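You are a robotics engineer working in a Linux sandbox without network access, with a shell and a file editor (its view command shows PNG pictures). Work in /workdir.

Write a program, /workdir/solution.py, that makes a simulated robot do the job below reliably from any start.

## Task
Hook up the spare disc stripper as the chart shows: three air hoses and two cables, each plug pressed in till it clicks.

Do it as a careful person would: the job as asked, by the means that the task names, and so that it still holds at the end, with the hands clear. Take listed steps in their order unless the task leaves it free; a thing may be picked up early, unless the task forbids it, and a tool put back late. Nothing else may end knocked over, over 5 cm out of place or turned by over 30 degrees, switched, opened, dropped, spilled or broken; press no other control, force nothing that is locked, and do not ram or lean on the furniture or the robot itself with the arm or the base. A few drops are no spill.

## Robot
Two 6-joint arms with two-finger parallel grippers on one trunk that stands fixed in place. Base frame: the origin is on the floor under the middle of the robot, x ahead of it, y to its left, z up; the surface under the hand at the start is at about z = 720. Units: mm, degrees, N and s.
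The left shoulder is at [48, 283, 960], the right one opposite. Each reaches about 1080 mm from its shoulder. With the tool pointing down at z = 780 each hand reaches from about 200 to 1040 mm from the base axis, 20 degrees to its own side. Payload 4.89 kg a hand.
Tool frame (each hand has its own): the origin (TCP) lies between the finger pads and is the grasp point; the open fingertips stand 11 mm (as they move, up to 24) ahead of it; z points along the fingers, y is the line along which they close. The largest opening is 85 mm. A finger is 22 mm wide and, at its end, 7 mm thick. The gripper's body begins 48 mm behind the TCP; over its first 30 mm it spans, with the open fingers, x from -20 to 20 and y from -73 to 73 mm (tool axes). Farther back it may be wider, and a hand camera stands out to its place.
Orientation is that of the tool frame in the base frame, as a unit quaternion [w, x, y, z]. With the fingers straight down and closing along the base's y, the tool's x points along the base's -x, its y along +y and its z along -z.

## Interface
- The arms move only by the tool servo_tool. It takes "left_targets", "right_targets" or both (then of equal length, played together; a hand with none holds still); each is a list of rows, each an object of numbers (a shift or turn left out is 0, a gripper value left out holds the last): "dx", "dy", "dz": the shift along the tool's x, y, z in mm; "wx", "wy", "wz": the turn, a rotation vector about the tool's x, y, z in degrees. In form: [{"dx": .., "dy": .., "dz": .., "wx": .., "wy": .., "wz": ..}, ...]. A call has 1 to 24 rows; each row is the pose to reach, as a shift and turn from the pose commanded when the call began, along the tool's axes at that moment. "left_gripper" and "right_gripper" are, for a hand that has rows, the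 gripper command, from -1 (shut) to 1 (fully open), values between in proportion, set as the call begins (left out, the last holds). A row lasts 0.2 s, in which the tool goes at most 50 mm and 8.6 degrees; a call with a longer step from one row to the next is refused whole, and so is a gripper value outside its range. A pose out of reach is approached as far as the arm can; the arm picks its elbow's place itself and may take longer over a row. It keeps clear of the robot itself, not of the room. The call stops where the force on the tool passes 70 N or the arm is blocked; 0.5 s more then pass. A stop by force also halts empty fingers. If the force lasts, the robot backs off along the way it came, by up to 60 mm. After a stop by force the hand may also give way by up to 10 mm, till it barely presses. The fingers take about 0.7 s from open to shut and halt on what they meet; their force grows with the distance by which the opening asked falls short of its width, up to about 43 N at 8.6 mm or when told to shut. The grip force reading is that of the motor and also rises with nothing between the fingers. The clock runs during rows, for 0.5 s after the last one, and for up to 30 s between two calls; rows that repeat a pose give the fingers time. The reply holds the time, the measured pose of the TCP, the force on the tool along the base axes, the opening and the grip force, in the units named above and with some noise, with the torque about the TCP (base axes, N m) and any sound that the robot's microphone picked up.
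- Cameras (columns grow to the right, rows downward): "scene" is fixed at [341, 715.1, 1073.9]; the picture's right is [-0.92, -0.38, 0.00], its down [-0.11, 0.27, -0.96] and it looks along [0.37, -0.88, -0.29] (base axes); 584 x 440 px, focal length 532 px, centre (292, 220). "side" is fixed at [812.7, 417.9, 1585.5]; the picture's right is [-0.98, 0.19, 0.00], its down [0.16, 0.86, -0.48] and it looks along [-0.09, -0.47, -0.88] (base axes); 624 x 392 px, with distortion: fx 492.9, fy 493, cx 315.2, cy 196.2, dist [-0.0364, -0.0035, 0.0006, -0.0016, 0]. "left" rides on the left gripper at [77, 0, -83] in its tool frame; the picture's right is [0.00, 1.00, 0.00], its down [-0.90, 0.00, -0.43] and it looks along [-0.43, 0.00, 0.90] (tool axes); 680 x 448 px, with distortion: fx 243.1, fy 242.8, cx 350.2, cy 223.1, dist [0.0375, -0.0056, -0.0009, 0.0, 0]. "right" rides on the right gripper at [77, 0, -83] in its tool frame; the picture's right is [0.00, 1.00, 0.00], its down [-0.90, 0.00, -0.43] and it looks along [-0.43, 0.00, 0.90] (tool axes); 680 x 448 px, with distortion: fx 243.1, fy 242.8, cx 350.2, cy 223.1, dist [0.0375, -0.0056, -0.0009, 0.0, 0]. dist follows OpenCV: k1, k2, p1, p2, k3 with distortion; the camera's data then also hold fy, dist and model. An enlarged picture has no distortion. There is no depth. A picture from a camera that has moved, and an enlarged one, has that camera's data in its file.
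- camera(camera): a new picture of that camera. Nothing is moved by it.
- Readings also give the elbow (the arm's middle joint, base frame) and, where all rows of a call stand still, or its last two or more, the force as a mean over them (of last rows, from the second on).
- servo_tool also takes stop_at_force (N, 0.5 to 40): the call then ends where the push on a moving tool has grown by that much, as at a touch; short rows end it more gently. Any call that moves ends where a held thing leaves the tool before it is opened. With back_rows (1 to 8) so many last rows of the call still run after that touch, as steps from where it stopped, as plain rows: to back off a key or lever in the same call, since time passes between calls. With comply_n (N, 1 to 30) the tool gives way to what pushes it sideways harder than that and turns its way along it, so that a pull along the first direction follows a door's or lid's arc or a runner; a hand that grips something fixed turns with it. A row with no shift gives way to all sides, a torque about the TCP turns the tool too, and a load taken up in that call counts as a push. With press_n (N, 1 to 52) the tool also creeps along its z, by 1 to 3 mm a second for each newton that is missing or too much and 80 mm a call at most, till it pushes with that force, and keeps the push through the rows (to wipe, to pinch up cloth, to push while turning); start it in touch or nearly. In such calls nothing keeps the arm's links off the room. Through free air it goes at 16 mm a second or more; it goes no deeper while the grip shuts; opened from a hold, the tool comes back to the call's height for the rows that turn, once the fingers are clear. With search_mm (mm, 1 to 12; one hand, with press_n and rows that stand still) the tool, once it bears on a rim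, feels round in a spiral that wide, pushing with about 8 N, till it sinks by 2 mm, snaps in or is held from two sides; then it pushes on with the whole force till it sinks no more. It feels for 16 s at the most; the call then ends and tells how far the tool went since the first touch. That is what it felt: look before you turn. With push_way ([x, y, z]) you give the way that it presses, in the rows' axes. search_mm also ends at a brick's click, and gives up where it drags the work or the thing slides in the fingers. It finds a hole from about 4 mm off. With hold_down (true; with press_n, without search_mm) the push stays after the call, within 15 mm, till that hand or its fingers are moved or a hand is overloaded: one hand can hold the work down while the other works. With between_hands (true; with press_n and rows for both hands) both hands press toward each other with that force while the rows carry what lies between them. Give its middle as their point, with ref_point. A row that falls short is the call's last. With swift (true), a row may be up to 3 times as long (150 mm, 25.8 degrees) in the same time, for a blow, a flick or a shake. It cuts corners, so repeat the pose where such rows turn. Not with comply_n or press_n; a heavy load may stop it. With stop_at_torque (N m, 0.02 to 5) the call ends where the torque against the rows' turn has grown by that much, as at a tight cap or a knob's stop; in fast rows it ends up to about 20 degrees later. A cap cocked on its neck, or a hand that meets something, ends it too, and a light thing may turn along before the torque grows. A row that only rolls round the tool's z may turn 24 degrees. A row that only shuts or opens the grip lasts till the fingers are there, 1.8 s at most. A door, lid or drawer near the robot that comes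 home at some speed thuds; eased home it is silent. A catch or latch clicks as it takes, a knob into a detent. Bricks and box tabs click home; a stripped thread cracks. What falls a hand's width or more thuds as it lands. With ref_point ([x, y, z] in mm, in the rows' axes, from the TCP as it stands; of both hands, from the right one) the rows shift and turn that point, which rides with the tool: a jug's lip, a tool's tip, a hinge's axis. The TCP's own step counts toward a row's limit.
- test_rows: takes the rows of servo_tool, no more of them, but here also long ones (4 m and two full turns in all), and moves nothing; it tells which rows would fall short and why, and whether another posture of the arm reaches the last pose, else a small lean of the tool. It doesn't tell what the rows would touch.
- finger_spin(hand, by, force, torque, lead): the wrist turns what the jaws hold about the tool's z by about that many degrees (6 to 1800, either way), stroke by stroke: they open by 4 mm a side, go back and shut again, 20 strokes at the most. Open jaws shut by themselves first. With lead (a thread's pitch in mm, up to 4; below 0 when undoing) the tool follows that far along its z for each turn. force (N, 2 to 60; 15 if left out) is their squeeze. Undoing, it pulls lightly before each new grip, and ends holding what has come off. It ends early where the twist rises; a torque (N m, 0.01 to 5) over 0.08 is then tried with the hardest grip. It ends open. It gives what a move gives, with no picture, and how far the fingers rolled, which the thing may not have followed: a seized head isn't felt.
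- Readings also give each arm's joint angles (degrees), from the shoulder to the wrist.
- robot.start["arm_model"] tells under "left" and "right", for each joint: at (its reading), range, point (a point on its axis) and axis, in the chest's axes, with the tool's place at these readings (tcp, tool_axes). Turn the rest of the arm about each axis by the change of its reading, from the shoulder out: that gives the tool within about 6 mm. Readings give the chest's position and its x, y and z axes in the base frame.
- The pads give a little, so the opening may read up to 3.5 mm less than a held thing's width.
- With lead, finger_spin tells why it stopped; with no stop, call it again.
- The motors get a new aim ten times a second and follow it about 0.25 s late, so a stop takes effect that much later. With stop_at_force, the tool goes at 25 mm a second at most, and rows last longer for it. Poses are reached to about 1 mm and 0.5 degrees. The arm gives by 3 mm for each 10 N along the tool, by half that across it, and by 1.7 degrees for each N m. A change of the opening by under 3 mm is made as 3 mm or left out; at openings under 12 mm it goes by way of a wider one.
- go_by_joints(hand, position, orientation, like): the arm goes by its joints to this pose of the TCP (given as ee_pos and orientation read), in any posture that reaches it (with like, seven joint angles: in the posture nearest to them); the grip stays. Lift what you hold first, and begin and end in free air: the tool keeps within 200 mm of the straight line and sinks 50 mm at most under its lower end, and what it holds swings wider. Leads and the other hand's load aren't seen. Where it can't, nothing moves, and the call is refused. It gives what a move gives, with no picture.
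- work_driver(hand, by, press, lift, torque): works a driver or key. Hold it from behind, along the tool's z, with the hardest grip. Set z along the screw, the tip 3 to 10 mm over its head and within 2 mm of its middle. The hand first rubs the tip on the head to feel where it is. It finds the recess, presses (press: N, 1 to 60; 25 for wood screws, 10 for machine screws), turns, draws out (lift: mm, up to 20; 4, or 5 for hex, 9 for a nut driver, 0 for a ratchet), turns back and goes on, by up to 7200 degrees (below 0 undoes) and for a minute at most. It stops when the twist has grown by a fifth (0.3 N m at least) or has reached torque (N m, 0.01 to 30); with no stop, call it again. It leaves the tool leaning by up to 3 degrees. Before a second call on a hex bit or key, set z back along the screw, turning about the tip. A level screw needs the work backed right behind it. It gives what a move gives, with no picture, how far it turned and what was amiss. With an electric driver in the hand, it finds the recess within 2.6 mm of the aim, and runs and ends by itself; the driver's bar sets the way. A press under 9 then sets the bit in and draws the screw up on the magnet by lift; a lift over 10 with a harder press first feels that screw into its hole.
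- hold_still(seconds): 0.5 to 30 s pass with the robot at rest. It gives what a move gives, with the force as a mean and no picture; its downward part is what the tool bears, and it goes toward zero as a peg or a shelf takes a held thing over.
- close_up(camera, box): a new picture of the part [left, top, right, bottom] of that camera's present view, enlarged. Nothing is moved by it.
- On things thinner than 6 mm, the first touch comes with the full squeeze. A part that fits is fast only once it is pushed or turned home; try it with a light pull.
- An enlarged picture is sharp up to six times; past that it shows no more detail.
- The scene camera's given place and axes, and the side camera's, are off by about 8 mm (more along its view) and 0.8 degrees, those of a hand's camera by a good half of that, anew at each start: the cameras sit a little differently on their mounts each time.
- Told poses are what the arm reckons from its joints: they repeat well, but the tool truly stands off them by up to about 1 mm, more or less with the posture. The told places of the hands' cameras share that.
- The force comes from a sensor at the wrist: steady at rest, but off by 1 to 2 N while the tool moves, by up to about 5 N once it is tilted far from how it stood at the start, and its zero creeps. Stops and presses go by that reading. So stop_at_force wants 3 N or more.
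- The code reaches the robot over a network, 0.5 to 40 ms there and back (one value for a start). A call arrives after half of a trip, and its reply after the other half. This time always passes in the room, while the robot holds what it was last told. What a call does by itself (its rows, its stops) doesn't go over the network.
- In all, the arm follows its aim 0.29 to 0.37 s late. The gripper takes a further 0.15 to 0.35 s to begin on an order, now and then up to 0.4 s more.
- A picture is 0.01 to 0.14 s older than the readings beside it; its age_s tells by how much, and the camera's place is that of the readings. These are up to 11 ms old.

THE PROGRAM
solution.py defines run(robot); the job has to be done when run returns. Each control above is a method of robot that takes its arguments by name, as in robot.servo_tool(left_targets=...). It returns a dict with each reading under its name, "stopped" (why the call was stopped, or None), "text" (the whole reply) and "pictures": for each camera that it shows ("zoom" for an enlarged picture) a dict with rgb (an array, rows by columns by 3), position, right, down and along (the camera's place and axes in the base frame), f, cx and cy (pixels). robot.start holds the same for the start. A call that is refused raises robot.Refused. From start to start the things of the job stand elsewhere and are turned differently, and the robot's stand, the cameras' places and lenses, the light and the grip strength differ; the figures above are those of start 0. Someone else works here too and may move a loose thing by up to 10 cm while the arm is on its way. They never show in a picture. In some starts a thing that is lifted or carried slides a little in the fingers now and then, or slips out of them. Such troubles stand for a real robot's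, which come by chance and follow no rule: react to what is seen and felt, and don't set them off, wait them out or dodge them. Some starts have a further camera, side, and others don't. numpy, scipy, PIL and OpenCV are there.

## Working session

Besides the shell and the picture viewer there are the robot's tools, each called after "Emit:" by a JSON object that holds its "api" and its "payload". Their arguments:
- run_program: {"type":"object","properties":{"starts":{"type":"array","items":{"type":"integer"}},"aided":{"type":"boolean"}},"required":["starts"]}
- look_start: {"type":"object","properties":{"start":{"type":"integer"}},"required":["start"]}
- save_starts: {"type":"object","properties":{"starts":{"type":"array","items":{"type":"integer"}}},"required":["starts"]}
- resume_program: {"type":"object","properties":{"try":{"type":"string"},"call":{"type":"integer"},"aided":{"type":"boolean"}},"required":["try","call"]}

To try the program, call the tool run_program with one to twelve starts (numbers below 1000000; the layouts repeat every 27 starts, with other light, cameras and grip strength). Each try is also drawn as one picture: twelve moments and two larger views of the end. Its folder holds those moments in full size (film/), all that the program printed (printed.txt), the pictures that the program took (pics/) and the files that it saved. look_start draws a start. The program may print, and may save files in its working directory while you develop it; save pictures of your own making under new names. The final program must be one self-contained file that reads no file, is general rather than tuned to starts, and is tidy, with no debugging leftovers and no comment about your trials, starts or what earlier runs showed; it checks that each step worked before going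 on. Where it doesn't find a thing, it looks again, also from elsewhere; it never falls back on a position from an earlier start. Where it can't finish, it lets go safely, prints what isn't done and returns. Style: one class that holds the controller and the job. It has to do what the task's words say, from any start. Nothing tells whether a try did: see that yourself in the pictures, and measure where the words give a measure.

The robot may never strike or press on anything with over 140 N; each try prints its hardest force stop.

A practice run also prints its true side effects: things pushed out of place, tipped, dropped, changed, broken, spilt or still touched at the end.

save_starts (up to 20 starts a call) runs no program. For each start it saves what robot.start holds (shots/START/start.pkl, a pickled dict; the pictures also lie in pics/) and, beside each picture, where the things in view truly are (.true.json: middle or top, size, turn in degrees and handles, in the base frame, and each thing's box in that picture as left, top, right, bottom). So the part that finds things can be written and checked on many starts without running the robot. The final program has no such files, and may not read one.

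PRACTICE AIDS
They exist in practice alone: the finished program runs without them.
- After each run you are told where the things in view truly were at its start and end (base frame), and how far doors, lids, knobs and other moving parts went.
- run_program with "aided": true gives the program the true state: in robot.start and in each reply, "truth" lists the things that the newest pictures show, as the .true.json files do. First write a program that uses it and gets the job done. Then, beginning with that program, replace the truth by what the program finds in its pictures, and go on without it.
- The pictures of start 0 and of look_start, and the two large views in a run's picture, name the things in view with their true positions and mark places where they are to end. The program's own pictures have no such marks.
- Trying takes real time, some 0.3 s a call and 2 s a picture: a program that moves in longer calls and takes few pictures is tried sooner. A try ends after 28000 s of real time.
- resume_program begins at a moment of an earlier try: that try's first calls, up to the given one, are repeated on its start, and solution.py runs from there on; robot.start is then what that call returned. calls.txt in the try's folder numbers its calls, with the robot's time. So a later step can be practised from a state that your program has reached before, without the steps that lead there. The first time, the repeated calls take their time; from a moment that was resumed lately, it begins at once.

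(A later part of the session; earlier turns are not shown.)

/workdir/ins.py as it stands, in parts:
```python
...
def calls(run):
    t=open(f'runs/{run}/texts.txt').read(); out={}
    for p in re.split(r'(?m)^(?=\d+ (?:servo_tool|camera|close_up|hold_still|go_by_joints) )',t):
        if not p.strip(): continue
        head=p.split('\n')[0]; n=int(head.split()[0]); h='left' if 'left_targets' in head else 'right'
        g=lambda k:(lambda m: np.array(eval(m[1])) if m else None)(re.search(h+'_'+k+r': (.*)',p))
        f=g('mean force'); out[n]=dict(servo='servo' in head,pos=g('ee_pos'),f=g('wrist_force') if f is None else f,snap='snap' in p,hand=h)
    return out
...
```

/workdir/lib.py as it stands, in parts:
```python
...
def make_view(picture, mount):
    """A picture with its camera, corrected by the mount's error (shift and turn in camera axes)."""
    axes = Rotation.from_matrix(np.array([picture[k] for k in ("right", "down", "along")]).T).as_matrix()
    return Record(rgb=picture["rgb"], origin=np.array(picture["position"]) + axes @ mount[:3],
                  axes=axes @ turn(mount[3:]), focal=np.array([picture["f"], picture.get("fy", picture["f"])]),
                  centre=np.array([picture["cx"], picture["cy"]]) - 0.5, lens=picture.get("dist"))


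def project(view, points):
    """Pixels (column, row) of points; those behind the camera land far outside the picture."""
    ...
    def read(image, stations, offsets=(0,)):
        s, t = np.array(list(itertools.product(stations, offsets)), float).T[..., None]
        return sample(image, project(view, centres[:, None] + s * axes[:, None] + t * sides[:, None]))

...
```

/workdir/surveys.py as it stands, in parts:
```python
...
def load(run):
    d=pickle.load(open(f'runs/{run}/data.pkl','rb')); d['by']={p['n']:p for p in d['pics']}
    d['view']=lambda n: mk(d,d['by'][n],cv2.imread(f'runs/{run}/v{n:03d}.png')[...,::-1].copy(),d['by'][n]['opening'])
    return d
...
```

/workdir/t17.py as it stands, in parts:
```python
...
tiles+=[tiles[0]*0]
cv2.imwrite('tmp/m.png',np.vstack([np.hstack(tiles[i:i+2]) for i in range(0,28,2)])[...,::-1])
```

Emit:
{"api": "run_program", "payload": {"starts": [767585,677602,344686,141330,674226,705388,63800,122928,546849,546424,393693,112215]}}

```text
start 767585: the program ran to its end; ended at 1698 s after 1286 calls; force stops 2, the hardest at 88 N; side effects: none; picture: runs/029_start767585/film.png
truly, at the start (base frame, mm): blue hose middle [583.0, 13.0, 723.0]; blue hose plug middle [584.0, 183.0, 728.0], turned -1.0 degrees; blue hose plug middle [582.0, -157.0, 728.0], turned 180.0 degrees; red hose middle [790.0, -70.0, 723.0]; red hose plug middle [773.0, 113.0, 728.0], turned 1.0 degrees; red hose plug middle [806.0, -252.0, 728.0], turned -179.0 degrees; green hose middle [818.0, 74.0, 723.0]; green hose plug middle [821.0, 246.0, 728.0], turned 159.0 degrees; green hose plug middle [851.0, -103.0, 728.0], turned 3.0 degrees; grey cable middle [798.0, 71.0, 728.0]; grey cable plug middle [874.0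, 249.0, 728.0], turned 150.0 degrees; grey cable plug middle [773.0, -121.0, 728.0], turned -2.0 degrees; yellow cable middle [959.0, 84.0, 723.0]; yellow cable plug middle [957.0, 239.0, 728.0], turned -177.0 degrees; yellow cable plug middle [961.0, -71.0, 728.0], turned -8.0 degrees
truly, at the end (base frame, mm): blue hose middle [665.0, 189.0, 774.0]; blue hose plug middle [698.0, 174.0, 763.0], turned 0.0 degrees; blue hose plug middle [676.0, 250.0, 757.0], turned 165.0 degrees; red hose middle [709.0, 5.0, 810.0]; red hose plug middle [698.0, 131.0, 764.0], turned -41.0 degrees; red hose plug middle [698.0, -32.0, 765.0], turned 166.0 degrees; green hose middle [676.0, -2.0, 782.0]; green hose plug middle [698.0, 90.0, 763.0], turned 165.0 degrees; green hose plug middle [698.0, -78.0, 766.0], turned 171.0 degrees; grey cable middle [701.0, -75.0, 791.0]; grey cable plug middle [698.0, -152.0, 761.0], turned 39.0 degrees; grey cable plug middle [698.0, 45.0, 763.0], turned -134.0 degrees; yellow cable middle [712.0, -229.0, 860.0]; yellow cable plug middle [698.0, -198.0, 761.0], turned -90.0 degrees; yellow cable plug middle [698.0, -265.0, 790.0], turned -177.0 degrees
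All ten plugs are home.

start 677602: the program ran to its end; ended at 593 s after 348 calls; force stops 0; side effects: none; picture: runs/029_start677602/film.png
truly, at the start (base frame, mm): blue hose middle [597.0, 141.0, 723.0]; blue hose plug middle [593.0, 311.0, 728.0], turned 1.0 degrees; blue hose plug middle [600.0, -28.0, 728.0], turned -179.0 degrees; red hose middle [782.0, 88.0, 723.0]; red hose plug middle [782.0, 273.0, 728.0], turned -180.0 degrees; red hose plug middle [782.0, -97.0, 728.0], turned -1.0 degrees; green hose middle [867.0, 187.0, 723.0]; green hose plug middle [893.0, 370.0, 728.0], turned 175.0 degrees; green hose plug middle [857.0, 2.0, 728.0], turned -176.0 degrees; grey cable middle [887.0, 15.0, 723.0]; grey cable plug middle [906.0, 209.0, 728.0], turned 180.0 degrees; grey cable plug middle [859.0, -178.0, 728.0], turned -7.0 degrees; yellow cable middle [949.0, 169.0, 723.0]; yellow cable plug middle [946.0, 324.0, 728.0], turned -177.0 degrees; yellow cable plug middle [952.0, 14.0, 728.0], turned -8.0 degrees
truly, at the end (base frame, mm): blue hose middle [695.0, 270.0, 783.0]; blue hose plug middle [698.0, 274.0, 763.0], turned 1.0 degrees; blue hose plug middle [676.0, 350.0, 757.0], turned 151.0 degrees; red hose middle [743.0, 137.0, 786.0]; red hose plug middle [698.0, 232.0, 764.0], turned -3.0 degrees; red hose plug middle [698.0, 68.0, 765.0], turned 164.0 degrees; green hose middle [746.0, 98.0, 795.0]; green hose plug middle [698.0, 190.0, 763.0], turned -4.0 degrees; green hose plug middle [698.0, 22.0, 765.0], turned -175.0 degrees; grey cable middle [725.0, 44.0, 852.0]; grey cable plug middle [698.0, 146.0, 763.0], turned 15.0 degrees; grey cable plug middle [698.0, -52.0, 761.0], turned -165.0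 degrees; yellow cable middle [717.0, -130.0, 859.0]; yellow cable plug middle [698.0, -98.0, 761.0], turned -14.0 degrees; yellow cable plug middle [698.0, -165.0, 790.0], turned 178.0 degrees; primed test piece middle [615.0, -850.0, 734.0], turned -90.0 degrees
All ten plugs are home.

start 344686: the program ran to its end; ended at 511 s after 317 calls; force stops 0; side effects: none; picture: runs/029_start344686/film.png
truly, at the start (base frame, mm): blue hose middle [587.0, 29.0, 723.0]; blue hose plug middle [581.0, 199.0, 728.0], turned 2.0 degrees; blue hose plug middle [593.0, -141.0, 728.0], turned -178.0 degrees; red hose middle [805.0, -87.0, 723.0]; red hose plug middle [776.0, 95.0, 728.0], turned -172.0 degrees; red hose plug middle [838.0, -269.0, 728.0], turned 9.0 degrees; green hose middle [807.0, 34.0, 724.0]; green hose plug middle [825.0, 217.0, 728.0], turned 173.0 degrees; green hose plug middle [778.0, -146.0, 728.0], turned -26.0 degrees; grey cable middle [884.0, -88.0, 723.0]; grey cable plug middle [872.0, 107.0, 728.0], turned -175.0 degrees; grey cable plug middle [896.0, -282.0, 728.0], turned -171.0 degrees; yellow cable middle [913.0, -18.0, 723.0]; yellow cable plug middle [909.0, 137.0, 728.0], turned -176.0 degrees; yellow cable plug middle [917.0, -173.0, 728.0], turned -8.0 degrees
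truly, at the end (base frame, mm): blue hose middle [665.0, 138.0, 775.0]; blue hose plug middle [698.0, 124.0, 763.0], turned 4.0 degrees; blue hose plug middle [676.0, 200.0, 757.0], turned 156.0 degrees; red hose middle [743.0, -6.0, 778.0]; red hose plug middle [698.0, 82.0, 763.0], turned -14.0 degrees; red hose plug middle [698.0, -82.0, 765.0], turned -163.0 degrees; green hose middle [736.0, -40.0, 790.0]; green hose plug middle [698.0, 40.0, 763.0], turned -121.0 degrees; green hose plug middle [698.0, -128.0, 765.0], turned -35.0 degrees; grey cable middle [718.0, -107.0, 855.0]; grey cable plug middle [698.0, -4.0, 763.0], turned 17.0 degrees; grey cable plug middle [698.0, -202.0, 761.0], turned 179.0 degrees; yellow cable middle [681.0, -253.0, 810.0]; yellow cable plug middle [698.0, -315.0, 790.0], turned -7.0 degrees; yellow cable plug middle [698.0, -248.0, 761.0], turned -135.0 degrees
All ten plugs are home.

start 141330: the program ran to its end; ended at 532 s after 332 calls; force stops 0; side effects: none; picture: runs/029_start141330/film.png
truly, at the start (base frame, mm): blue hose middle [593.0, 116.0, 723.0]; blue hose plug middle [586.0, 286.0, 728.0], turned 2.0 degrees; blue hose plug middle [596.0, -54.0, 728.0], turned -180.0 degrees; red hose middle [745.0, -3.0, 726.0]; red hose plug middle [609.0, 12.0, 733.0], turned 116.0 degrees; red hose plug middle [782.0, -156.0, 728.0], turned -178.0 degrees; green hose middle [795.0, 134.0, 723.0]; green hose plug middle [800.0, 319.0, 728.0], turned -179.0 degrees; green hose plug middle [781.0, -50.0, 728.0], turned -13.0 degrees; grey cable middle [910.0, 11.0, 723.0]; grey cable plug middle [863.0, 201.0, 728.0], turned -165.0 degrees; grey cable plug middle [956.0, -178.0, 728.0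], turned -161.0 degrees; yellow cable middle [951.0, 161.0, 723.0]; yellow cable plug middle [949.0, 316.0, 728.0], turned -177.0 degrees; yellow cable plug middle [953.0, 6.0, 728.0], turned -8.0 degrees
truly, at the end (base frame, mm): blue hose middle [683.0, 220.0, 783.0]; blue hose plug middle [698.0, 224.0, 763.0], turned 15.0 degrees; blue hose plug middle [676.0, 300.0, 757.0], turned 163.0 degrees; red hose middle [734.0, 98.0, 765.0]; red hose plug middle [698.0, 182.0, 763.0], turned 16.0 degrees; red hose plug middle [698.0, 18.0, 765.0], turned 166.0 degrees; green hose middle [730.0, 68.0, 792.0]; green hose plug middle [698.0, 140.0, 763.0], turned 122.0 degrees; green hose plug middle [698.0, -28.0, 765.0], turned 100.0 degrees; grey cable middle [719.0, -6.0, 855.0]; grey cable plug middle [698.0, 96.0, 763.0], turned 19.0 degrees; grey cable plug middle [698.0, -102.0, 761.0], turned -170.0 degrees; yellow cable middle [720.0, -182.0, 856.0]; yellow cable plug middle [698.0, -148.0, 761.0], turned -88.0 degrees; yellow cable plug middle [698.0, -215.0, 790.0], turned -179.0 degrees
All ten plugs are home.

start 674226: the program ran to its end; ended at 751 s after 494 calls; force stops 0; side effects: none; picture: runs/029_start674226/film.png
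truly, at the start (base frame, mm): blue hose middle [592.0, 68.0, 723.0]; blue hose plug middle [602.0, 238.0, 728.0], turned -4.0 degrees; blue hose plug middle [581.0, -102.0, 728.0], turned 177.0 degrees; red hose middle [791.0, 99.0, 723.0]; red hose plug middle [783.0, 284.0, 728.0], turned -177.0 degrees; red hose plug middle [799.0, -86.0, 728.0], turned -23.0 degrees; green hose middle [826.0, 194.0, 723.0]; green hose plug middle [869.0, 374.0, 728.0], turned 167.0 degrees; green hose plug middle [785.0, 14.0, 728.0], turned -24.0 degrees; grey cable middle [917.0, 30.0, 726.0]; grey cable plug middle [991.0, 209.0, 728.0], turned 155.0 degrees; grey cable plug middle [881.0, -161.0, 728.0], turned -8.0 degrees; yellow cable middle [923.0, 135.0, 724.0]; yellow cable plug middle [902.0, 288.0, 728.0], turned -173.0 degrees; yellow cable plug middle [961.0, -15.0, 728.0], turned 15.0 degrees
truly, at the end (base frame, mm): blue hose middle [699.0, 245.0, 791.0]; blue hose plug middle [676.0, 300.0, 757.0], turned -119.0 degrees; blue hose plug middle [698.0, 224.0, 763.0], turned 178.0 degrees; red hose middle [723.0, 83.0, 797.0]; red hose plug middle [698.0, 181.0, 764.0], turned -15.0 degrees; red hose plug middle [698.0, 18.0, 765.0], turned -103.0 degrees; green hose middle [719.0, 58.0, 805.0]; green hose plug middle [698.0, 140.0, 763.0], turned 146.0 degrees; green hose plug middle [698.0, -28.0, 765.0], turned 0.0 degrees; grey cable middle [752.0, -7.0, 785.0]; grey cable plug middle [698.0, 96.0, 763.0], turned 9.0 degrees; grey cable plug middle [698.0, -102.0, 761.0], turned -157.0 degrees; yellow cable middle [712.0, -180.0, 860.0]; yellow cable plug middle [698.0, -148.0, 761.0], turned -63.0 degrees; yellow cable plug middle [698.0, -215.0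, 790.0], turned -179.0 degrees
All ten plugs are home.

start 705388: the program ran to its end; ended at 718 s after 446 calls; force stops 0; side effects: none; picture: runs/029_start705388/film.png
truly, at the start (base frame, mm): blue hose middle [569.0, 41.0, 723.0]; blue hose plug middle [564.0, 210.0, 728.0], turned 1.0 degrees; blue hose plug middle [572.0, -129.0, 728.0], turned -178.0 degrees; red hose middle [790.0, 18.0, 723.0]; red hose plug middle [773.0, 203.0, 728.0], turned -177.0 degrees; red hose plug middle [801.0, -166.0, 728.0], turned -26.0 degrees; green hose middle [886.0, -80.0, 723.0]; green hose plug middle [843.0, 101.0, 728.0], turned -76.0 degrees; green hose plug middle [920.0, -263.0, 728.0], turned -14.0 degrees; grey cable middle [842.0, -108.0, 726.0]; grey cable plug middle [903.0, -217.0, 728.0], turned -1.0 degrees; grey cable plug middle [774.0, -206.0, 728.0], turned 3.0 degrees; yellow cable middle [882.0, 42.0, 723.0]; yellow cable plug middle [862.0, 195.0, 728.0], turned -138.0 degrees; yellow cable plug middle [913.0, -111.0, 728.0], turned 0.0 degrees
truly, at the end (base frame, mm): blue hose middle [666.0, 137.0, 774.0]; blue hose plug middle [698.0, 124.0, 763.0], turned 1.0 degrees; blue hose plug middle [676.0, 200.0, 757.0], turned 164.0 degrees; red hose middle [740.0, -17.0, 783.0]; red hose plug middle [698.0, 82.0, 763.0], turned -45.0 degrees; red hose plug middle [698.0, -82.0, 765.0], turned 174.0 degrees; green hose middle [746.0, -38.0, 784.0]; green hose plug middle [698.0, 40.0, 763.0], turned -16.0 degrees; green hose plug middle [698.0, -128.0, 765.0], turned -74.0 degrees; grey cable middle [691.0, -109.0, 855.0]; grey cable plug middle [698.0, -4.0, 763.0], turned 166.0 degrees; grey cable plug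 middle [698.0, -202.0, 761.0], turned 73.0 degrees; yellow cable middle [705.0, -278.0, 862.0]; yellow cable plug middle [697.0, -248.0, 761.0], turned -16.0 degrees; yellow cable plug middle [698.0, -315.0, 790.0], turned -86.0 degrees
All ten plugs are home.

start 63800: the program ran to its end; ended at 996 s after 572 calls; force stops 0; side effects: none; picture: runs/029_start63800/film.png
truly, at the start (base frame, mm): blue hose middle [574.0, -68.0, 723.0]; blue hose plug middle [583.0, 102.0, 728.0], turned -4.0 degrees; blue hose plug middle [563.0, -237.0, 728.0], turned 177.0 degrees; red hose middle [792.0, -34.0, 723.0]; red hose plug middle [800.0, 151.0, 728.0], turned -4.0 degrees; red hose plug middle [780.0, -219.0, 728.0], turned 177.0 degrees; green hose middle [822.0, 39.0, 723.0]; green hose plug middle [815.0, 224.0, 728.0], turned -177.0 degrees; green hose plug middle [828.0, -145.0, 728.0], turned -177.0 degrees; grey cable middle [823.0, -226.0, 723.0]; grey cable plug middle [813.0, -32.0, 728.0], turned -175.0 degrees; grey cable plug middle [832.0, -421.0, 728.0], turned -173.0 degrees; yellow cable middle [922.0, -91.0, 723.0]; yellow cable plug middle [935.0, 64.0, 728.0], turned 177.0 degrees; yellow cable plug middle [909.0, -245.0, 728.0], turned -14.0 degrees
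truly, at the end (base frame, mm): blue hose middle [665.0, 87.0, 774.0]; blue hose plug middle [698.0, 74.0, 763.0], turned 11.0 degrees; blue hose plug middle [676.0, 150.0, 757.0], turned 164.0 degrees; red hose middle [734.0, -51.0, 771.0]; red hose plug middle [698.0, 32.0, 763.0], turned 15.0 degrees; red hose plug middle [698.0, -132.0, 765.0], turned 169.0 degrees; green hose middle [735.0, -102.0, 783.0]; green hose plug middle [698.0, -10.0, 763.0], turned -13.0 degrees; green hose plug middle [698.0, -178.0, 765.0], turned 164.0 degrees; grey cable middle [693.0, -147.0, 787.0]; grey cable plug middle [698.0, -252.0, 761.0], turned 98.0 degrees; grey cable plug middle [698.0, -54.0, 763.0], turned 71.0 degrees; yellow cable middle [679.0, -303.0, 811.0]; yellow cable plug middle [698.0, -365.0, 790.0], turned 1.0 degrees; yellow cable plug middle [698.0, -298.0, 761.0], turned -114.0 degrees
All ten plugs are home.

start 122928: the program ran to its end; ended at 706 s after 417 calls; force stops 0; side effects: none; picture: runs/029_start122928/film.png
truly, at the start (base frame, mm): blue hose middle [571.0, -34.0, 723.0]; blue hose plug middle [586.0, 135.0, 728.0], turned -5.0 degrees; blue hose plug middle [556.0, -203.0, 728.0], turned 175.0 degrees; red hose middle [792.0, -185.0, 723.0]; red hose plug middle [782.0, 0.0, 728.0], turned -177.0 degrees; red hose plug middle [802.0, -370.0, 728.0], turned 2.0 degrees; green hose middle [836.0, -117.0, 723.0]; green hose plug middle [838.0, 68.0, 728.0], turned -180.0 degrees; green hose plug middle [833.0, -302.0, 728.0], turned -180.0 degrees; grey cable middle [872.0, -57.0, 723.0]; grey cable plug middle [877.0, 138.0, 728.0], turned -180.0 degrees; grey cable plug middle [866.0, -252.0,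 728.0], turned -176.0 degrees; yellow cable middle [939.0, -100.0, 723.0]; yellow cable plug middle [948.0, 55.0, 728.0], turned 179.0 degrees; yellow cable plug middle [931.0, -255.0, 728.0], turned -12.0 degrees
truly, at the end (base frame, mm): blue hose middle [688.0, 70.0, 781.0]; blue hose plug middle [698.0, 74.0, 763.0], turned 4.0 degrees; blue hose plug middle [676.0, 150.0, 757.0], turned 167.0 degrees; red hose middle [738.0, -62.0, 782.0]; red hose plug middle [698.0, 32.0, 763.0], turned -49.0 degrees; red hose plug middle [698.0, -132.0, 765.0], turned 179.0 degrees; green hose middle [744.0, -110.0, 793.0]; green hose plug middle [698.0, -10.0, 763.0], turned -45.0 degrees; green hose plug middle [698.0, -178.0, 765.0], turned 168.0 degrees; grey cable middle [719.0, -156.0, 855.0]; grey cable plug middle [698.0, -54.0, 763.0], turned 14.0 degrees; grey cable plug middle [698.0, -252.0, 761.0], turned 180.0 degrees; yellow cable middle [723.0, -337.0, 854.0]; yellow cable plug middle [698.0, -365.0, 790.0], turned -10.0 degrees; yellow cable plug middle [698.0, -298.0, 762.0], turned 134.0 degrees
All ten plugs are home.

start 546849: the program ran to its end; ended at 590 s after 367 calls; force stops 0; side effects: none; picture: runs/029_start546849/film.png
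truly, at the start (base frame, mm): blue hose middle [569.0, -53.0, 723.0]; blue hose plug middle [577.0, 117.0, 728.0], turned -3.0 degrees; blue hose plug middle [562.0, -223.0, 728.0], turned 178.0 degrees; red hose middle [828.0, -138.0, 723.0]; red hose plug middle [850.0, 45.0, 728.0], turned 173.0 degrees; red hose plug middle [805.0, -322.0, 728.0], turned -8.0 degrees; green hose middle [821.0, 38.0, 723.0]; green hose plug middle [866.0, 217.0, 728.0], turned 166.0 degrees; green hose plug middle [775.0, -141.0, 728.0], turned 167.0 degrees; grey cable middle [865.0, -44.0, 723.0]; grey cable plug middle [875.0, 151.0, 728.0], turned 179.0 degrees; grey cable plug middle [855.0, -238.0, 728.0], turned -178.0 degrees; yellow cable middle [924.0, -55.0, 723.0]; yellow cable plug middle [919.0, 100.0, 728.0], turned -176.0 degrees; yellow cable plug middle [930.0, -210.0, 728.0], turned -7.0 degrees
truly, at the end (base frame, mm): blue hose middle [681.0, 121.0, 782.0]; blue hose plug middle [698.0, 124.0, 763.0], turned 3.0 degrees; blue hose plug middle [676.0, 200.0, 757.0], turned -174.0 degrees; red hose middle [743.0, -14.0, 787.0]; red hose plug middle [698.0, 82.0, 763.0], turned -49.0 degrees; red hose plug middle [698.0, -82.0, 765.0], turned -177.0 degrees; green hose middle [746.0, -54.0, 791.0]; green hose plug middle [698.0, 40.0, 763.0], turned -26.0 degrees; green hose plug middle [698.0, -128.0, 765.0], turned -165.0 degrees; grey cable middle [716.0, -107.0, 855.0]; grey cable plug middle [698.0, -4.0, 763.0], turned 17.0 degrees; grey cable plug middle [698.0, -202.0, 761.0], turned -180.0 degrees; yellow cable middle [681.0, -253.0, 809.0]; yellow cable plug middle [698.0, -315.0, 790.0], turned -5.0 degrees; yellow cable plug middle [698.0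, -248.0, 761.0], turned -140.0 degrees
All ten plugs are home.

start 546424: the program ran to its end; ended at 639 s after 410 calls; force stops 0; side effects: none; picture: runs/029_start546424/film.png
truly, at the start (base frame, mm): blue hose middle [581.0, 28.0, 723.0]; blue hose plug middle [588.0, 197.0, 728.0], turned -3.0 degrees; blue hose plug middle [573.0, -142.0, 728.0], turned 178.0 degrees; red hose middle [789.0, 21.0, 723.0]; red hose plug middle [784.0, 206.0, 728.0], turned -178.0 degrees; red hose plug middle [794.0, -164.0, 728.0], turned 0.0 degrees; green hose middle [844.0, 57.0, 723.0]; green hose plug middle [827.0, 241.0, 728.0], turned -174.0 degrees; green hose plug middle [865.0, -126.0, 728.0], turned 3.0 degrees; grey cable middle [857.0, -132.0, 723.0]; grey cable plug middle [893.0, 60.0, 728.0], turned 171.0 degrees; grey cable plug middle [820.0, -323.0, 728.0], turned 174.0 degrees; yellow cable middle [937.0, 92.0, 723.0]; yellow cable plug middle [936.0, 247.0, 728.0], turned -178.0 degrees; yellow cable plug middle [938.0, -63.0, 728.0], turned -9.0 degrees
truly, at the end (base frame, mm): blue hose middle [667.0, 186.0, 774.0]; blue hose plug middle [698.0, 174.0, 763.0], turned 5.0 degrees; blue hose plug middle [676.0, 250.0, 757.0], turned 170.0 degrees; red hose middle [741.0, 43.0, 781.0]; red hose plug middle [698.0, 132.0, 763.0], turned -12.0 degrees; red hose plug middle [698.0, -32.0, 765.0], turned 180.0 degrees; green hose middle [747.0, -1.0, 791.0]; green hose plug middle [698.0, 90.0, 763.0], turned -15.0 degrees; green hose plug middle [698.0, -78.0, 765.0], turned 167.0 degrees; grey cable middle [688.0, -22.0, 799.0]; grey cable plug middle [698.0, -152.0, 761.0], turned -2.0 degrees; grey cable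 plug middle [698.0, 46.0, 763.0], turned 163.0 degrees; yellow cable middle [714.0, -228.0, 860.0]; yellow cable plug middle [698.0, -198.0, 761.0], turned 20.0 degrees; yellow cable plug middle [698.0, -265.0, 790.0], turned 170.0 degrees
All ten plugs are home.

start 393693: the program ran to its end; ended at 799 s after 526 calls; force stops 0; side effects: none; picture: runs/029_start393693/film.png
truly, at the start (base frame, mm): blue hose middle [581.0, -160.0, 723.0]; blue hose plug middle [579.0, 10.0, 728.0], turned 0.0 degrees; blue hose plug middle [583.0, -330.0, 728.0], turned -179.0 degrees; red hose middle [802.0, -51.0, 725.0]; red hose plug middle [812.0, 133.0, 728.0], turned 176.0 degrees; red hose plug middle [789.0, -235.0, 728.0], turned -10.0 degrees; green hose middle [785.0, 31.0, 723.0]; green hose plug middle [812.0, 206.0, 728.0], turned 156.0 degrees; green hose plug middle [775.0, -149.0, 728.0], turned -10.0 degrees; grey cable middle [842.0, -137.0, 724.0]; grey cable plug middle [884.0, 53.0, 728.0], turned -24.0 degrees; grey cable plug middle [799.0, -327.0, 728.0], turned 168.0 degrees; yellow cable middle [886.0, -26.0, 723.0]; yellow cable plug middle [858.0, 126.0, 728.0], turned -164.0 degrees; yellow cable plug middle [914.0, -179.0, 728.0], turned -161.0 degrees
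truly, at the end (base frame, mm): blue hose middle [656.0, 102.0, 773.0]; blue hose plug middle [698.0, 74.0, 763.0], turned 0.0 degrees; blue hose plug middle [676.0, 150.0, 757.0], turned 48.0 degrees; red hose middle [727.0, -70.0, 780.0]; red hose plug middle [698.0, 32.0, 763.0], turned -14.0 degrees; red hose plug middle [698.0, -132.0, 765.0], turned 174.0 degrees; green hose middle [734.0, -96.0, 774.0]; green hose plug middle [698.0, -10.0, 763.0], turned -30.0 degrees; green hose plug middle [698.0, -178.0, 765.0], turned 105.0 degrees; grey cable middle [716.0, -163.0, 854.0]; grey cable plug middle [698.0, -54.0, 763.0], turned -14.0 degrees; grey cable plug middle [698.0, -252.0, 761.0], turned 166.0 degrees; yellow cable middle [705.0, -315.0, 857.0]; yellow cable plug middle [698.0, -298.0, 761.0], turned 159.0 degrees; yellow cable plug middle [698.0, -365.0, 790.0], turned 45.0 degrees
All ten plugs are home.

start 112215: the program ran to its end; ended at 559 s after 337 calls; force stops 0; side effects: none; picture: runs/029_start112215/film.png
truly, at the start (base frame, mm): blue hose middle [575.0, 120.0, 723.0]; blue hose plug middle [549.0, 288.0, 728.0], turned 8.0 degrees; blue hose plug middle [601.0, -48.0, 728.0], turned -171.0 degrees; red hose middle [790.0, -10.0, 723.0]; red hose plug middle [785.0, 175.0, 728.0], turned -178.0 degrees; red hose plug middle [796.0, -195.0, 728.0], turned 0.0 degrees; green hose middle [851.0, 56.0, 723.0]; green hose plug middle [863.0, 237.0, 728.0], turned -179.0 degrees; green hose plug middle [852.0, -127.0, 728.0], turned 180.0 degrees; grey cable middle [900.0, -75.0, 728.0]; grey cable plug middle [904.0, 120.0, 728.0], turned -175.0 degrees; grey cable plug middle [867.0, -267.0, 728.0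], turned -19.0 degrees; yellow cable middle [940.0, 12.0, 723.0]; yellow cable plug middle [963.0, 165.0, 728.0], turned 174.0 degrees; yellow cable plug middle [916.0, -141.0, 728.0], turned -61.0 degrees
truly, at the end (base frame, mm): blue hose middle [666.0, 188.0, 774.0]; blue hose plug middle [698.0, 174.0, 763.0], turned 3.0 degrees; blue hose plug middle [676.0, 250.0, 757.0], turned 165.0 degrees; red hose middle [746.0, 43.0, 789.0]; red hose plug middle [698.0, 132.0, 763.0], turned -18.0 degrees; red hose plug middle [698.0, -32.0, 765.0], turned 179.0 degrees; green hose middle [748.0, -4.0, 796.0]; green hose plug middle [698.0, 90.0, 763.0], turned 1.0 degrees; green hose plug middle [698.0, -78.0, 765.0], turned -170.0 degrees; grey cable middle [718.0, -57.0, 855.0]; grey cable plug middle [698.0, 46.0, 763.0], turned 14.0 degrees; grey cable plug middle [698.0, -152.0, 761.0], turned 179.0 degrees; yellow cable middle [715.0, -227.0, 860.0]; yellow cable plug middle [698.0, -198.0, 761.0], turned 8.0 degrees; yellow cable plug middle [698.0, -265.0, 790.0], turned 179.0 degrees
All ten plugs are home.
```

```bash
cd /workdir && mkdir -p src_029 && cp src/* src_029/ && cp solution.py final_029.py && ls runs/029_start767585 runs/029_start767585/film && ls runs/029_start767585/pics | wc -l && ls runs/029_start767585/pics | head -8 && head -30 runs/029_start767585/calls.txt | cut -c1-220 && grep -n -i "stop\|force" runs/029_start767585/calls.txt | cut -c1-220 | head -40
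```

```text
runs/029_start767585:
calls.txt
film
film.png
pics
printed.txt
solution.py

runs/029_start767585/film:
00_0s.png
01_55s.png
02_106s.png
03_153s.png
04_241s.png
05_384s.png
06_593s.png
07_775s.png
08_960s.png
09_1134s.png
10_1398s.png
11_1698s.png
1490
000_left.json
000_left.png
000_right.json
000_right.png
000_scene.json
000_scene.png
000_side.json
000_side.png
1 2.3 s servo_tool
2 2.3 s camera
3 2.4 s camera
4 5.6 s servo_tool
5 5.7 s camera
6 5.7 s camera
7 9.5 s servo_tool
8 9.5 s camera
9 9.6 s camera
10 15.2 s servo_tool
11 15.2 s camera
12 15.3 s camera
13 19.2 s servo_tool
14 19.2 s camera
15 19.2 s camera
16 22.5 s servo_tool
17 22.6 s camera
18 22.7 s camera
19 28.3 s servo_tool
20 28.3 s camera
21 28.4 s camera
22 29.1 s close_up
23 29.2 s close_up
24 29.6 s close_up
25 32.8 s servo_tool
26 37.2 s servo_tool
27 37.2 s close_up
28 38.5 s servo_tool
29 40.3 s servo_tool
30 40.3 s close_up
```

View /workdir/runs/029_start767585/film.png

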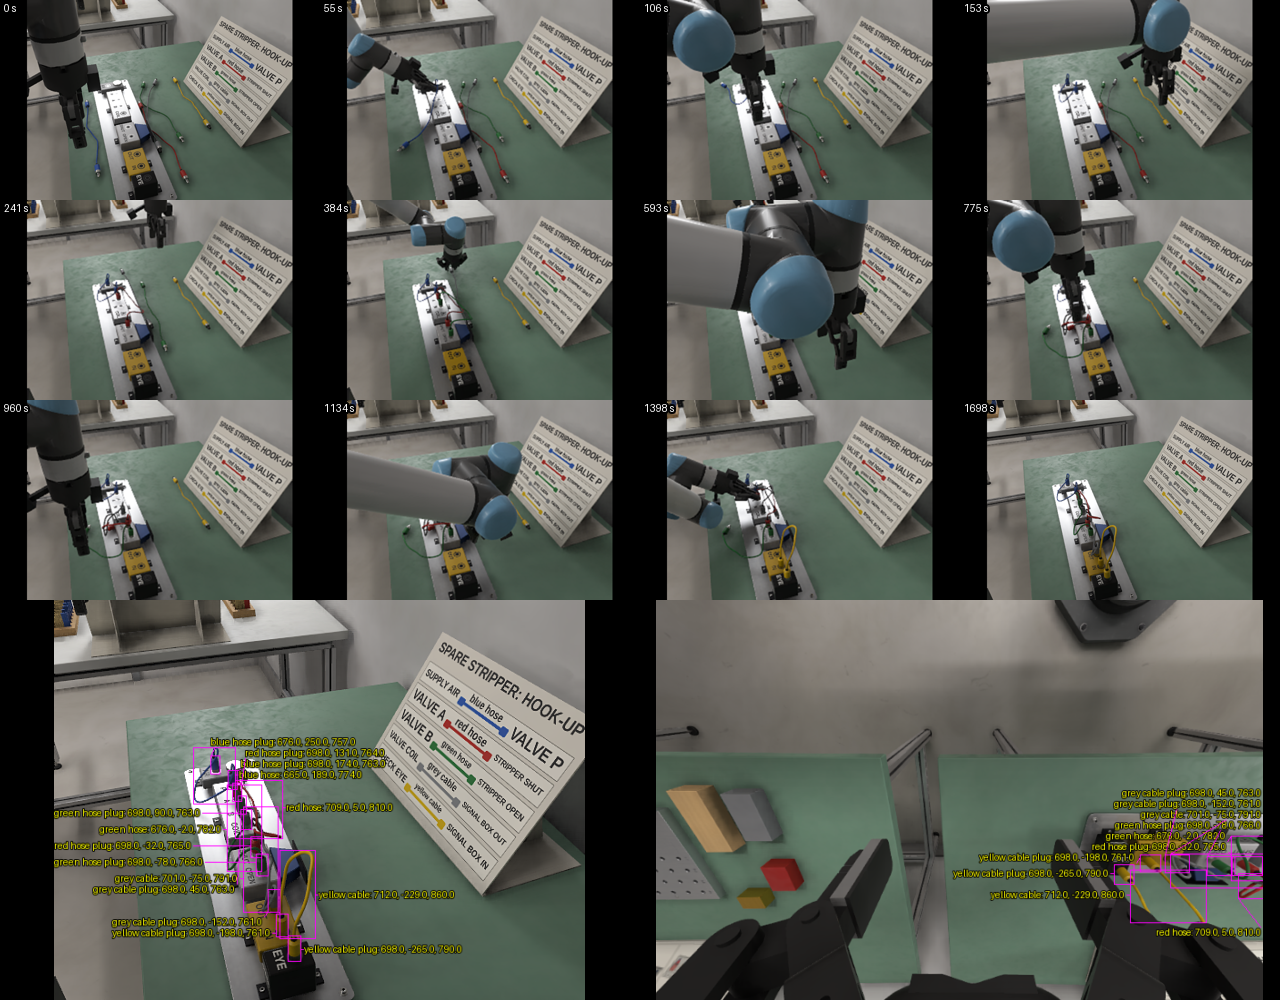

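```bash
cd /workdir && ls runs/029_start767585/pics | sed -n '9,14p;60,66p' | tr '\n' ' '; cat runs/029_start767585/pics/$(ls runs/029_start767585/pics | grep zoom.json | head -1) | tr -d ' \n' | cut -c1-600
```

```text
002_left.json 002_left.png 003_right.json 003_right.png 006_left.json 006_left.png 064_zoom.png 068_zoom.json 068_zoom.png 072_zoom.json 072_zoom.png 083_left.json 083_left.png {"position":[570.2,170.6,1034.4],"right":[0.0005,1.0,-0.0012],"down":[0.9021,0.0,0.4316],"along":[0.4316,-0.0013,-0.9021],"f":1484.7,"cx":2011.6,"cy":860.0,"age_s":0.043}
```

```bash
cd /workdir && cat > story.py <<'E'
import sys,json,glob,numpy as np
run=sys.argv[1]; a,b=int(sys.argv[2]),int(sys.argv[3])
C=[l.split() for l in open(f'runs/{run}/calls.txt')]
out=[];t0=0
for c in C:
    n,t,k=int(c[0]),float(c[1]),c[3]; dt=t-t0; t0=t
    if not a<=n<=b: continue
    if k=='servo_tool': out.append('s'); continue
    if k=='camera': out.append('W'); continue
    j=json.load(open(glob.glob(f'runs/{run}/pics/{n:03d}_*.json')[0]))
    d,al=np.array(j['down']),np.array(j['along']); x=-0.9*d-0.43*al; z=-0.43*d+0.9*al; p=np.array(j['position'])-77*x+83*z
    out.append('z' if p[2]>835 else f' {n}({p[0]:.0f},{p[1]:.0f},{p[2]:.0f})')
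import re
s=''.join(out); s=re.sub(r'(s?WWz*)+',lambda m:f'\nW{m[0].count("WW")} ',s); s=re.sub(r's{3,}',lambda m:f's{len(m[0])}',s); s=re.sub(r'z{3,}',lambda m:f'z{len(m[0])}',s); print(s)
E
python3 story.py 029_start767585 100 1290
```

```text
Traceback (most recent call last):
  File "/workdir/story.py", line 10, in <module>
    j=json.load(open(glob.glob(f'runs/{run}/pics/{n:03d}_*.json')[0]))
                     ~~~~~~~~~~~~~~~~~~~~~~~~~~~~~~~~~~~~~~~~~~~~^^^
IndexError: list index out of range
```

```bash
cd /workdir && ls runs/029_start767585/pics | grep json | sort -n | sed -n '5,32p' | tr '\n' ' '; python3 - <<'E'
s=open('story.py').read()
s=s.replace("out=[];t0=0","F=sorted((f for f in glob.glob(f'runs/{run}/pics/*.json') if '/000_' not in f),key=lambda f:int(f.split('/')[-1].split('_')[0]))\nF=dict(zip([int(c[0]) for c in C if c[3]!='servo_tool'],F))\nif len(sys.argv)>4: print(*[F[int(n)][:-4]+'png' for n in sys.argv[4:]]); sys.exit()\nout=[];t0=0")
s=s.replace("glob.glob(f'runs/{run}/pics/{n:03d}_*.json')[0]","F[n]").replace("out.append('W')","out.append(f'W{n}:{t:.0f};')")
s=s.replace("""r'(s?WWz*)+',lambda m:f'\\nW{m[0].count("WW")} '""","""r'(s?W([\\d:]+);W[\\d:]+;z*)+',lambda m:f'\\n{m[2]} W{m[0].count("W")//2} '""")
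open('story.py','w').write(s)
E
python3 story.py 029_start767585 100 1290
```

```text
002_left.json 003_right.json 006_left.json 007_right.json 009_left.json 010_right.json 013_left.json 014_right.json 016_left.json 017_right.json 020_left.json 021_right.json 024_left.json 025_right.json 026_zoom.json 027_zoom.json 028_zoom.json 032_zoom.json 035_zoom.json 039_zoom.json 043_zoom.json 057_left.json 058_right.json 059_zoom.json 060_zoom.json 064_zoom.json 068_zoom.json 072_zoom.json  100(806,-232,791)ss 103(806,-230,745)ss 106(806,-230,791)ss 109(679,-32,817)s9
120:193 W1 ss 125(810,162,791)ss 128(810,161,746)ss 131(810,162,791)ss 134(678,133,815)s9
145:236 W1 ss 152(814,226,792)ss 155(815,227,747)ss 158(815,227,792)ss 161(679,90,817)s9
172:279 W1 ss 178(787,-110,793)ss 181(778,-109,749)ss 184(787,-110,793)s5
191:312 W1 ss 197(838,-104,791)ss 200(838,-104,746)ss 203(838,-104,791)ss 206(677,-78,817)s9
226:362 W2 ss 233(756,361,792)ss 236(756,362,747)ss 239(756,362,792)s5
255:399 W2 ss 261(797,363,793)ss 264(797,363,747)ss 267(797,363,793)ss 270(678,47,816)s9
316:466 W5 s12z7sszsszs
363:529 W2 ss 374(801,-29,809)ss 377(783,-19,770)ss 380(802,-30,810)ss 383(679,46,816)s9
429:598 W5 s9
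479:659 W5 s12z7ssz3ssz3s
528:723 W2 ss 539(607,42,797)ss 542(611,31,754)ss 545(606,42,798)s 547(679,47,817)s9
593:790 W5 s8
643:843 W5 s8
694:895 W5 s8
745:948 W5 s8
796:1003 W5 s8
847:1060 W5 s8
897:1116 W5 s8
915:1152 W1 ss 923(958,235,795)ss 926(957,234,748)ss 929(957,234,793)s5
936:1191 W1 ss 943(948,-37,792)ss 946(948,-39,747)ss 949(948,-39,792)sszs9
963:1238 W1 ss 969(828,-170,798)ss 972(832,-192,758)ss 975(827,-171,798)ss 978(680,-197,812)s10z7sszs
1004:1296 W2 s3 1011(634,32,798)ss 1014(638,13,757)s4
1028:1331 W3 s11
1042:1367 W1 ss 1048(816,100,794)ss 1051(822,97,749)ss 1054(816,100,793)ss 1057(677,133,812)s9
1071:1412 W2 ss 1077(558,16,791)ss 1080(559,16,747)ss 1083(558,16,792)ss 1086(679,90,818)s9
1131:1480 W5 s9
1181:1540 W5 s10
1202:1582 W1 s3 1209(824,34,793)ss 1212(825,32,748)ss 1215(824,32,793)ss 1218(679,-151,813)s10z10sszsszs6 1251(680,48,816)s10z10ssz10s3
```

```bash
cd /workdir && cat > crop.py <<'E'
# top views of the plate cut from wide pictures of a final-build run: crop.py RUN platey calls...
import sys,subprocess,json
from lib import *
run,py=sys.argv[1],float(sys.argv[2]); N=sys.argv[3:]
F=subprocess.check_output(['python3','story.py',run,'0','0']+N,text=True).split(); T=[]
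for n,f in zip(N,F):
    p=json.load(open(f[:-3]+'json')); p['rgb']=cv2.imread(f)
    if 'zoom' in f: im=cv2.resize(p['rgb'],(640,400))
    else:
        u,v=np.meshgrid(np.linspace(py+230,py-250,640),np.linspace(850,550,400))
        im=cv2.remap(p['rgb'],project(make_view(p,np.zeros(6)),np.stack([v,u,u*0+745],-1)).astype(np.float32),None,cv2.INTER_CUBIC)
    cv2.putText(im,n,(4,20),0,0.7,(0,255,255),2); T.append(im)
T+=[T[0]*0]*(-len(T)%3)
cv2.imwrite('tmp/m.png',np.vstack([np.hstack(T[i:i+3]) for i in range(0,len(T),3)]))
E
grep -n camera runs/029_start767585/calls.txt | awk '{printf "%s ",$1}' | sed 's/:[0-9]*//g' | cut -c1-700; python3 crop.py 029_start767585 50 144 219 270 305 383 418 468 547 582
```

```text
2 3 5 6 8 9 11 12 14 15 17 18 20 21 47 48 67 68 92 93 120 121 145 146 172 173 191 192 217 218 226 227 246 247 255 256 281 282 291 292 299 300 308 309 316 317 352 353 363 364 394 395 402 403 412 413 422 423 429 430 449 450 458 459 466 467 474 475 479 480 520 521 528 529 558 559 567 568 576 577 586 587 593 594 610 611 619 620 628 629 637 638 643 644 660 661 670 671 679 680 687 688 694 695 712 713 721 722 730 731 738 739 745 746 763 764 772 773 780 781 789 790 796 797 814 815 823 824 832 833 840 841 847 848 865 866 874 875 882 883 890 891 897 898 915 916 936 937 963 964 1001 1002 1004 1005 1020 1021 1023 1024 1028 1029 1042 1043 1068 1069 1071 1072 1097 1098 1107 1108 1116 1117 1124 1125 1131 1Traceback (most recent call last):
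  File "/workdir/story.py", line 6, in <module>
    if len(sys.argv)>4: print(*[F[int(n)][:-4]+'png' for n in sys.argv[4:]]); sys.exit()
                                ~^^^^^^^^
KeyError: 144
Traceback (most recent call last):
  File "/workdir/crop.py", line 5, in <module>
    F=subprocess.check_output(['python3','story.py',run,'0','0']+N,text=True).split(); T=[]
      ~~~~~~~~~~~~~~~~~~~~~~~^^^^^^^^^^^^^^^^^^^^^^^^^^^^^^^^^^^^^^^^^^^^^^^^
subprocess.CalledProcessError: Command '['python3', 'story.py', '029_start767585', '0', '0', '144', '219', '270', '305', '383', '418', '468', '547', '582']' returned non-zero exit status 1.
```

```bash
cd /workdir && python3 crop.py 029_start767585 50 226 270 299 383 412 466 547 576 882
```

```text
(no output)
```

View /workdir/tmp/m.png

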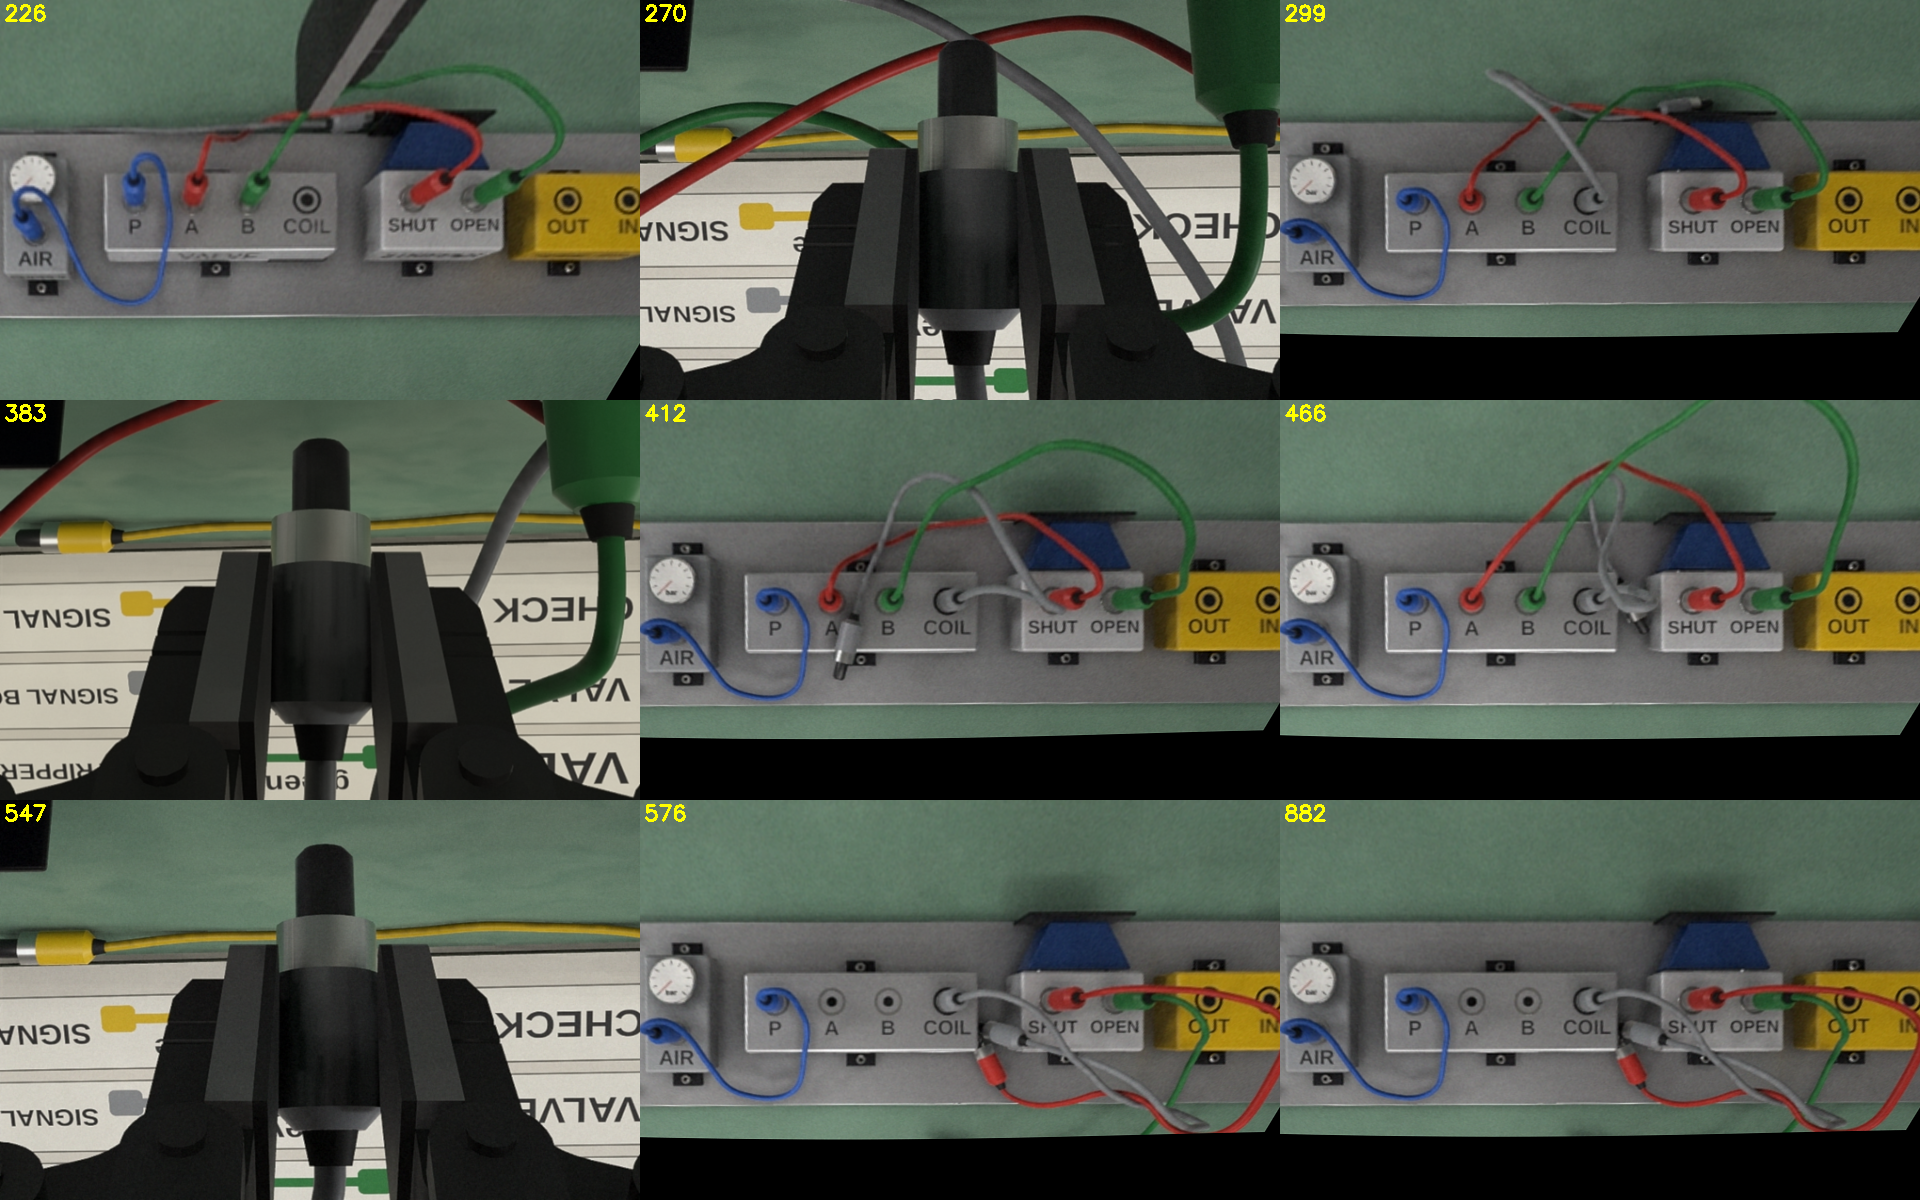

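```bash
cd /workdir && python3 - <<'E'
C=[l.split() for l in open('runs/029_start767585/calls.txt')]
t0=0;s=''
for c in C:
    n,t,k=int(c[0]),float(c[1]),c[3]; dt=t-t0; t0=t
    if k=='servo_tool':
        if not s: s=f'{n}:'
        s+=f' {dt:.1f}'
    else:
        if s.count(' ')>=4 and n>230: print(s)
        s=''
E
cat runs/029_start767585/printed.txt
```

```text
240: 2.5 1.7 1.6 1.4 4.2 3.7
271: 2.1 2.1 1.8 1.4 1.4 1.9 1.6 1.4 3.0 3.7
325: 4.8 3.5 3.4 1.6 1.5 5.8 1.0 2.2 1.7 1.4 5.0 4.5
384: 1.8 2.1 1.8 1.4 1.5 1.8 2.0 1.7 2.8 3.6
439: 8.7 4.7 3.4 1.6 1.5 5.0 2.7 1.4 4.3 3.6
489: 7.1 2.7 3.4 1.8 1.5 5.9 1.2 1.8 1.7 1.4 4.2 4.4
548: 2.3 2.0 1.8 1.4 1.5 1.8 1.6 1.7 2.8 3.6
601: 8.5 3.2 3.5 1.6 1.4 1.8 1.5 3.0 3.7
651: 7.9 3.6 3.6 1.6 1.4 1.8 1.5 3.4 3.7
703: 7.1 3.7 3.5 1.9 1.4 1.8 1.5 3.2 3.6
754: 9.0 3.6 3.6 1.9 1.4 1.8 1.5 3.4 3.6
805: 9.8 3.4 3.6 1.6 1.4 1.7 1.4 3.2 3.7
856: 9.5 3.2 3.4 1.7 1.4 1.6 1.5 3.0 3.6
906: 9.5 4.7 3.5 1.6 1.5 1.6 1.4 4.5 3.6
930: 3.8 1.6 1.6 1.5 4.4 3.6
953: 1.7 2.1 1.8 1.4 1.5 1.8 2.0 1.7 3.6 3.6
979: 1.7 2.0 1.8 1.5 1.4 1.8 1.7 1.4 2.8 4.5
1015: 1.6 1.5 5.4 0.8 3.7
1030: 4.5 4.4 3.4 1.7 1.4 5.8 1.4 1.7 1.6 1.4 5.1 3.6
1058: 2.0 2.1 1.8 1.4 1.5 1.8 1.6 1.5 3.0 3.6
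1087: 2.2 2.0 1.8 1.5 1.4 1.8 1.7 1.6 2.8 3.8
1139: 6.7 3.8 3.8 1.8 1.5 1.4 2.0 1.5 3.6 3.6
1191: 7.7 4.9 3.7 1.8 1.4 5.7 1.4 2.2 1.4 5.0 3.6
1219: 1.8 2.1 1.8 1.4 1.4 1.9 2.0 1.4 3.4 4.4
1245: 2.7 2.7 2.8 2.6 2.2 2.3
1252: 2.0 2.0 1.8 1.5 1.4 1.8 1.7 1.6 2.8 4.5
All ten plugs are home.
```

```bash
cd /workdir && cat > solution.py <<'E'
def run(robot):
    open('/workdir/dev.cfg').read()
    print([l for l in robot.start['text'].split('\n') if any(k in l for k in ('ee_pos', 'wrist_force', 'opening', 'stop', 'heard'))])
    raise SystemError
E
```

```text
(no output)
```

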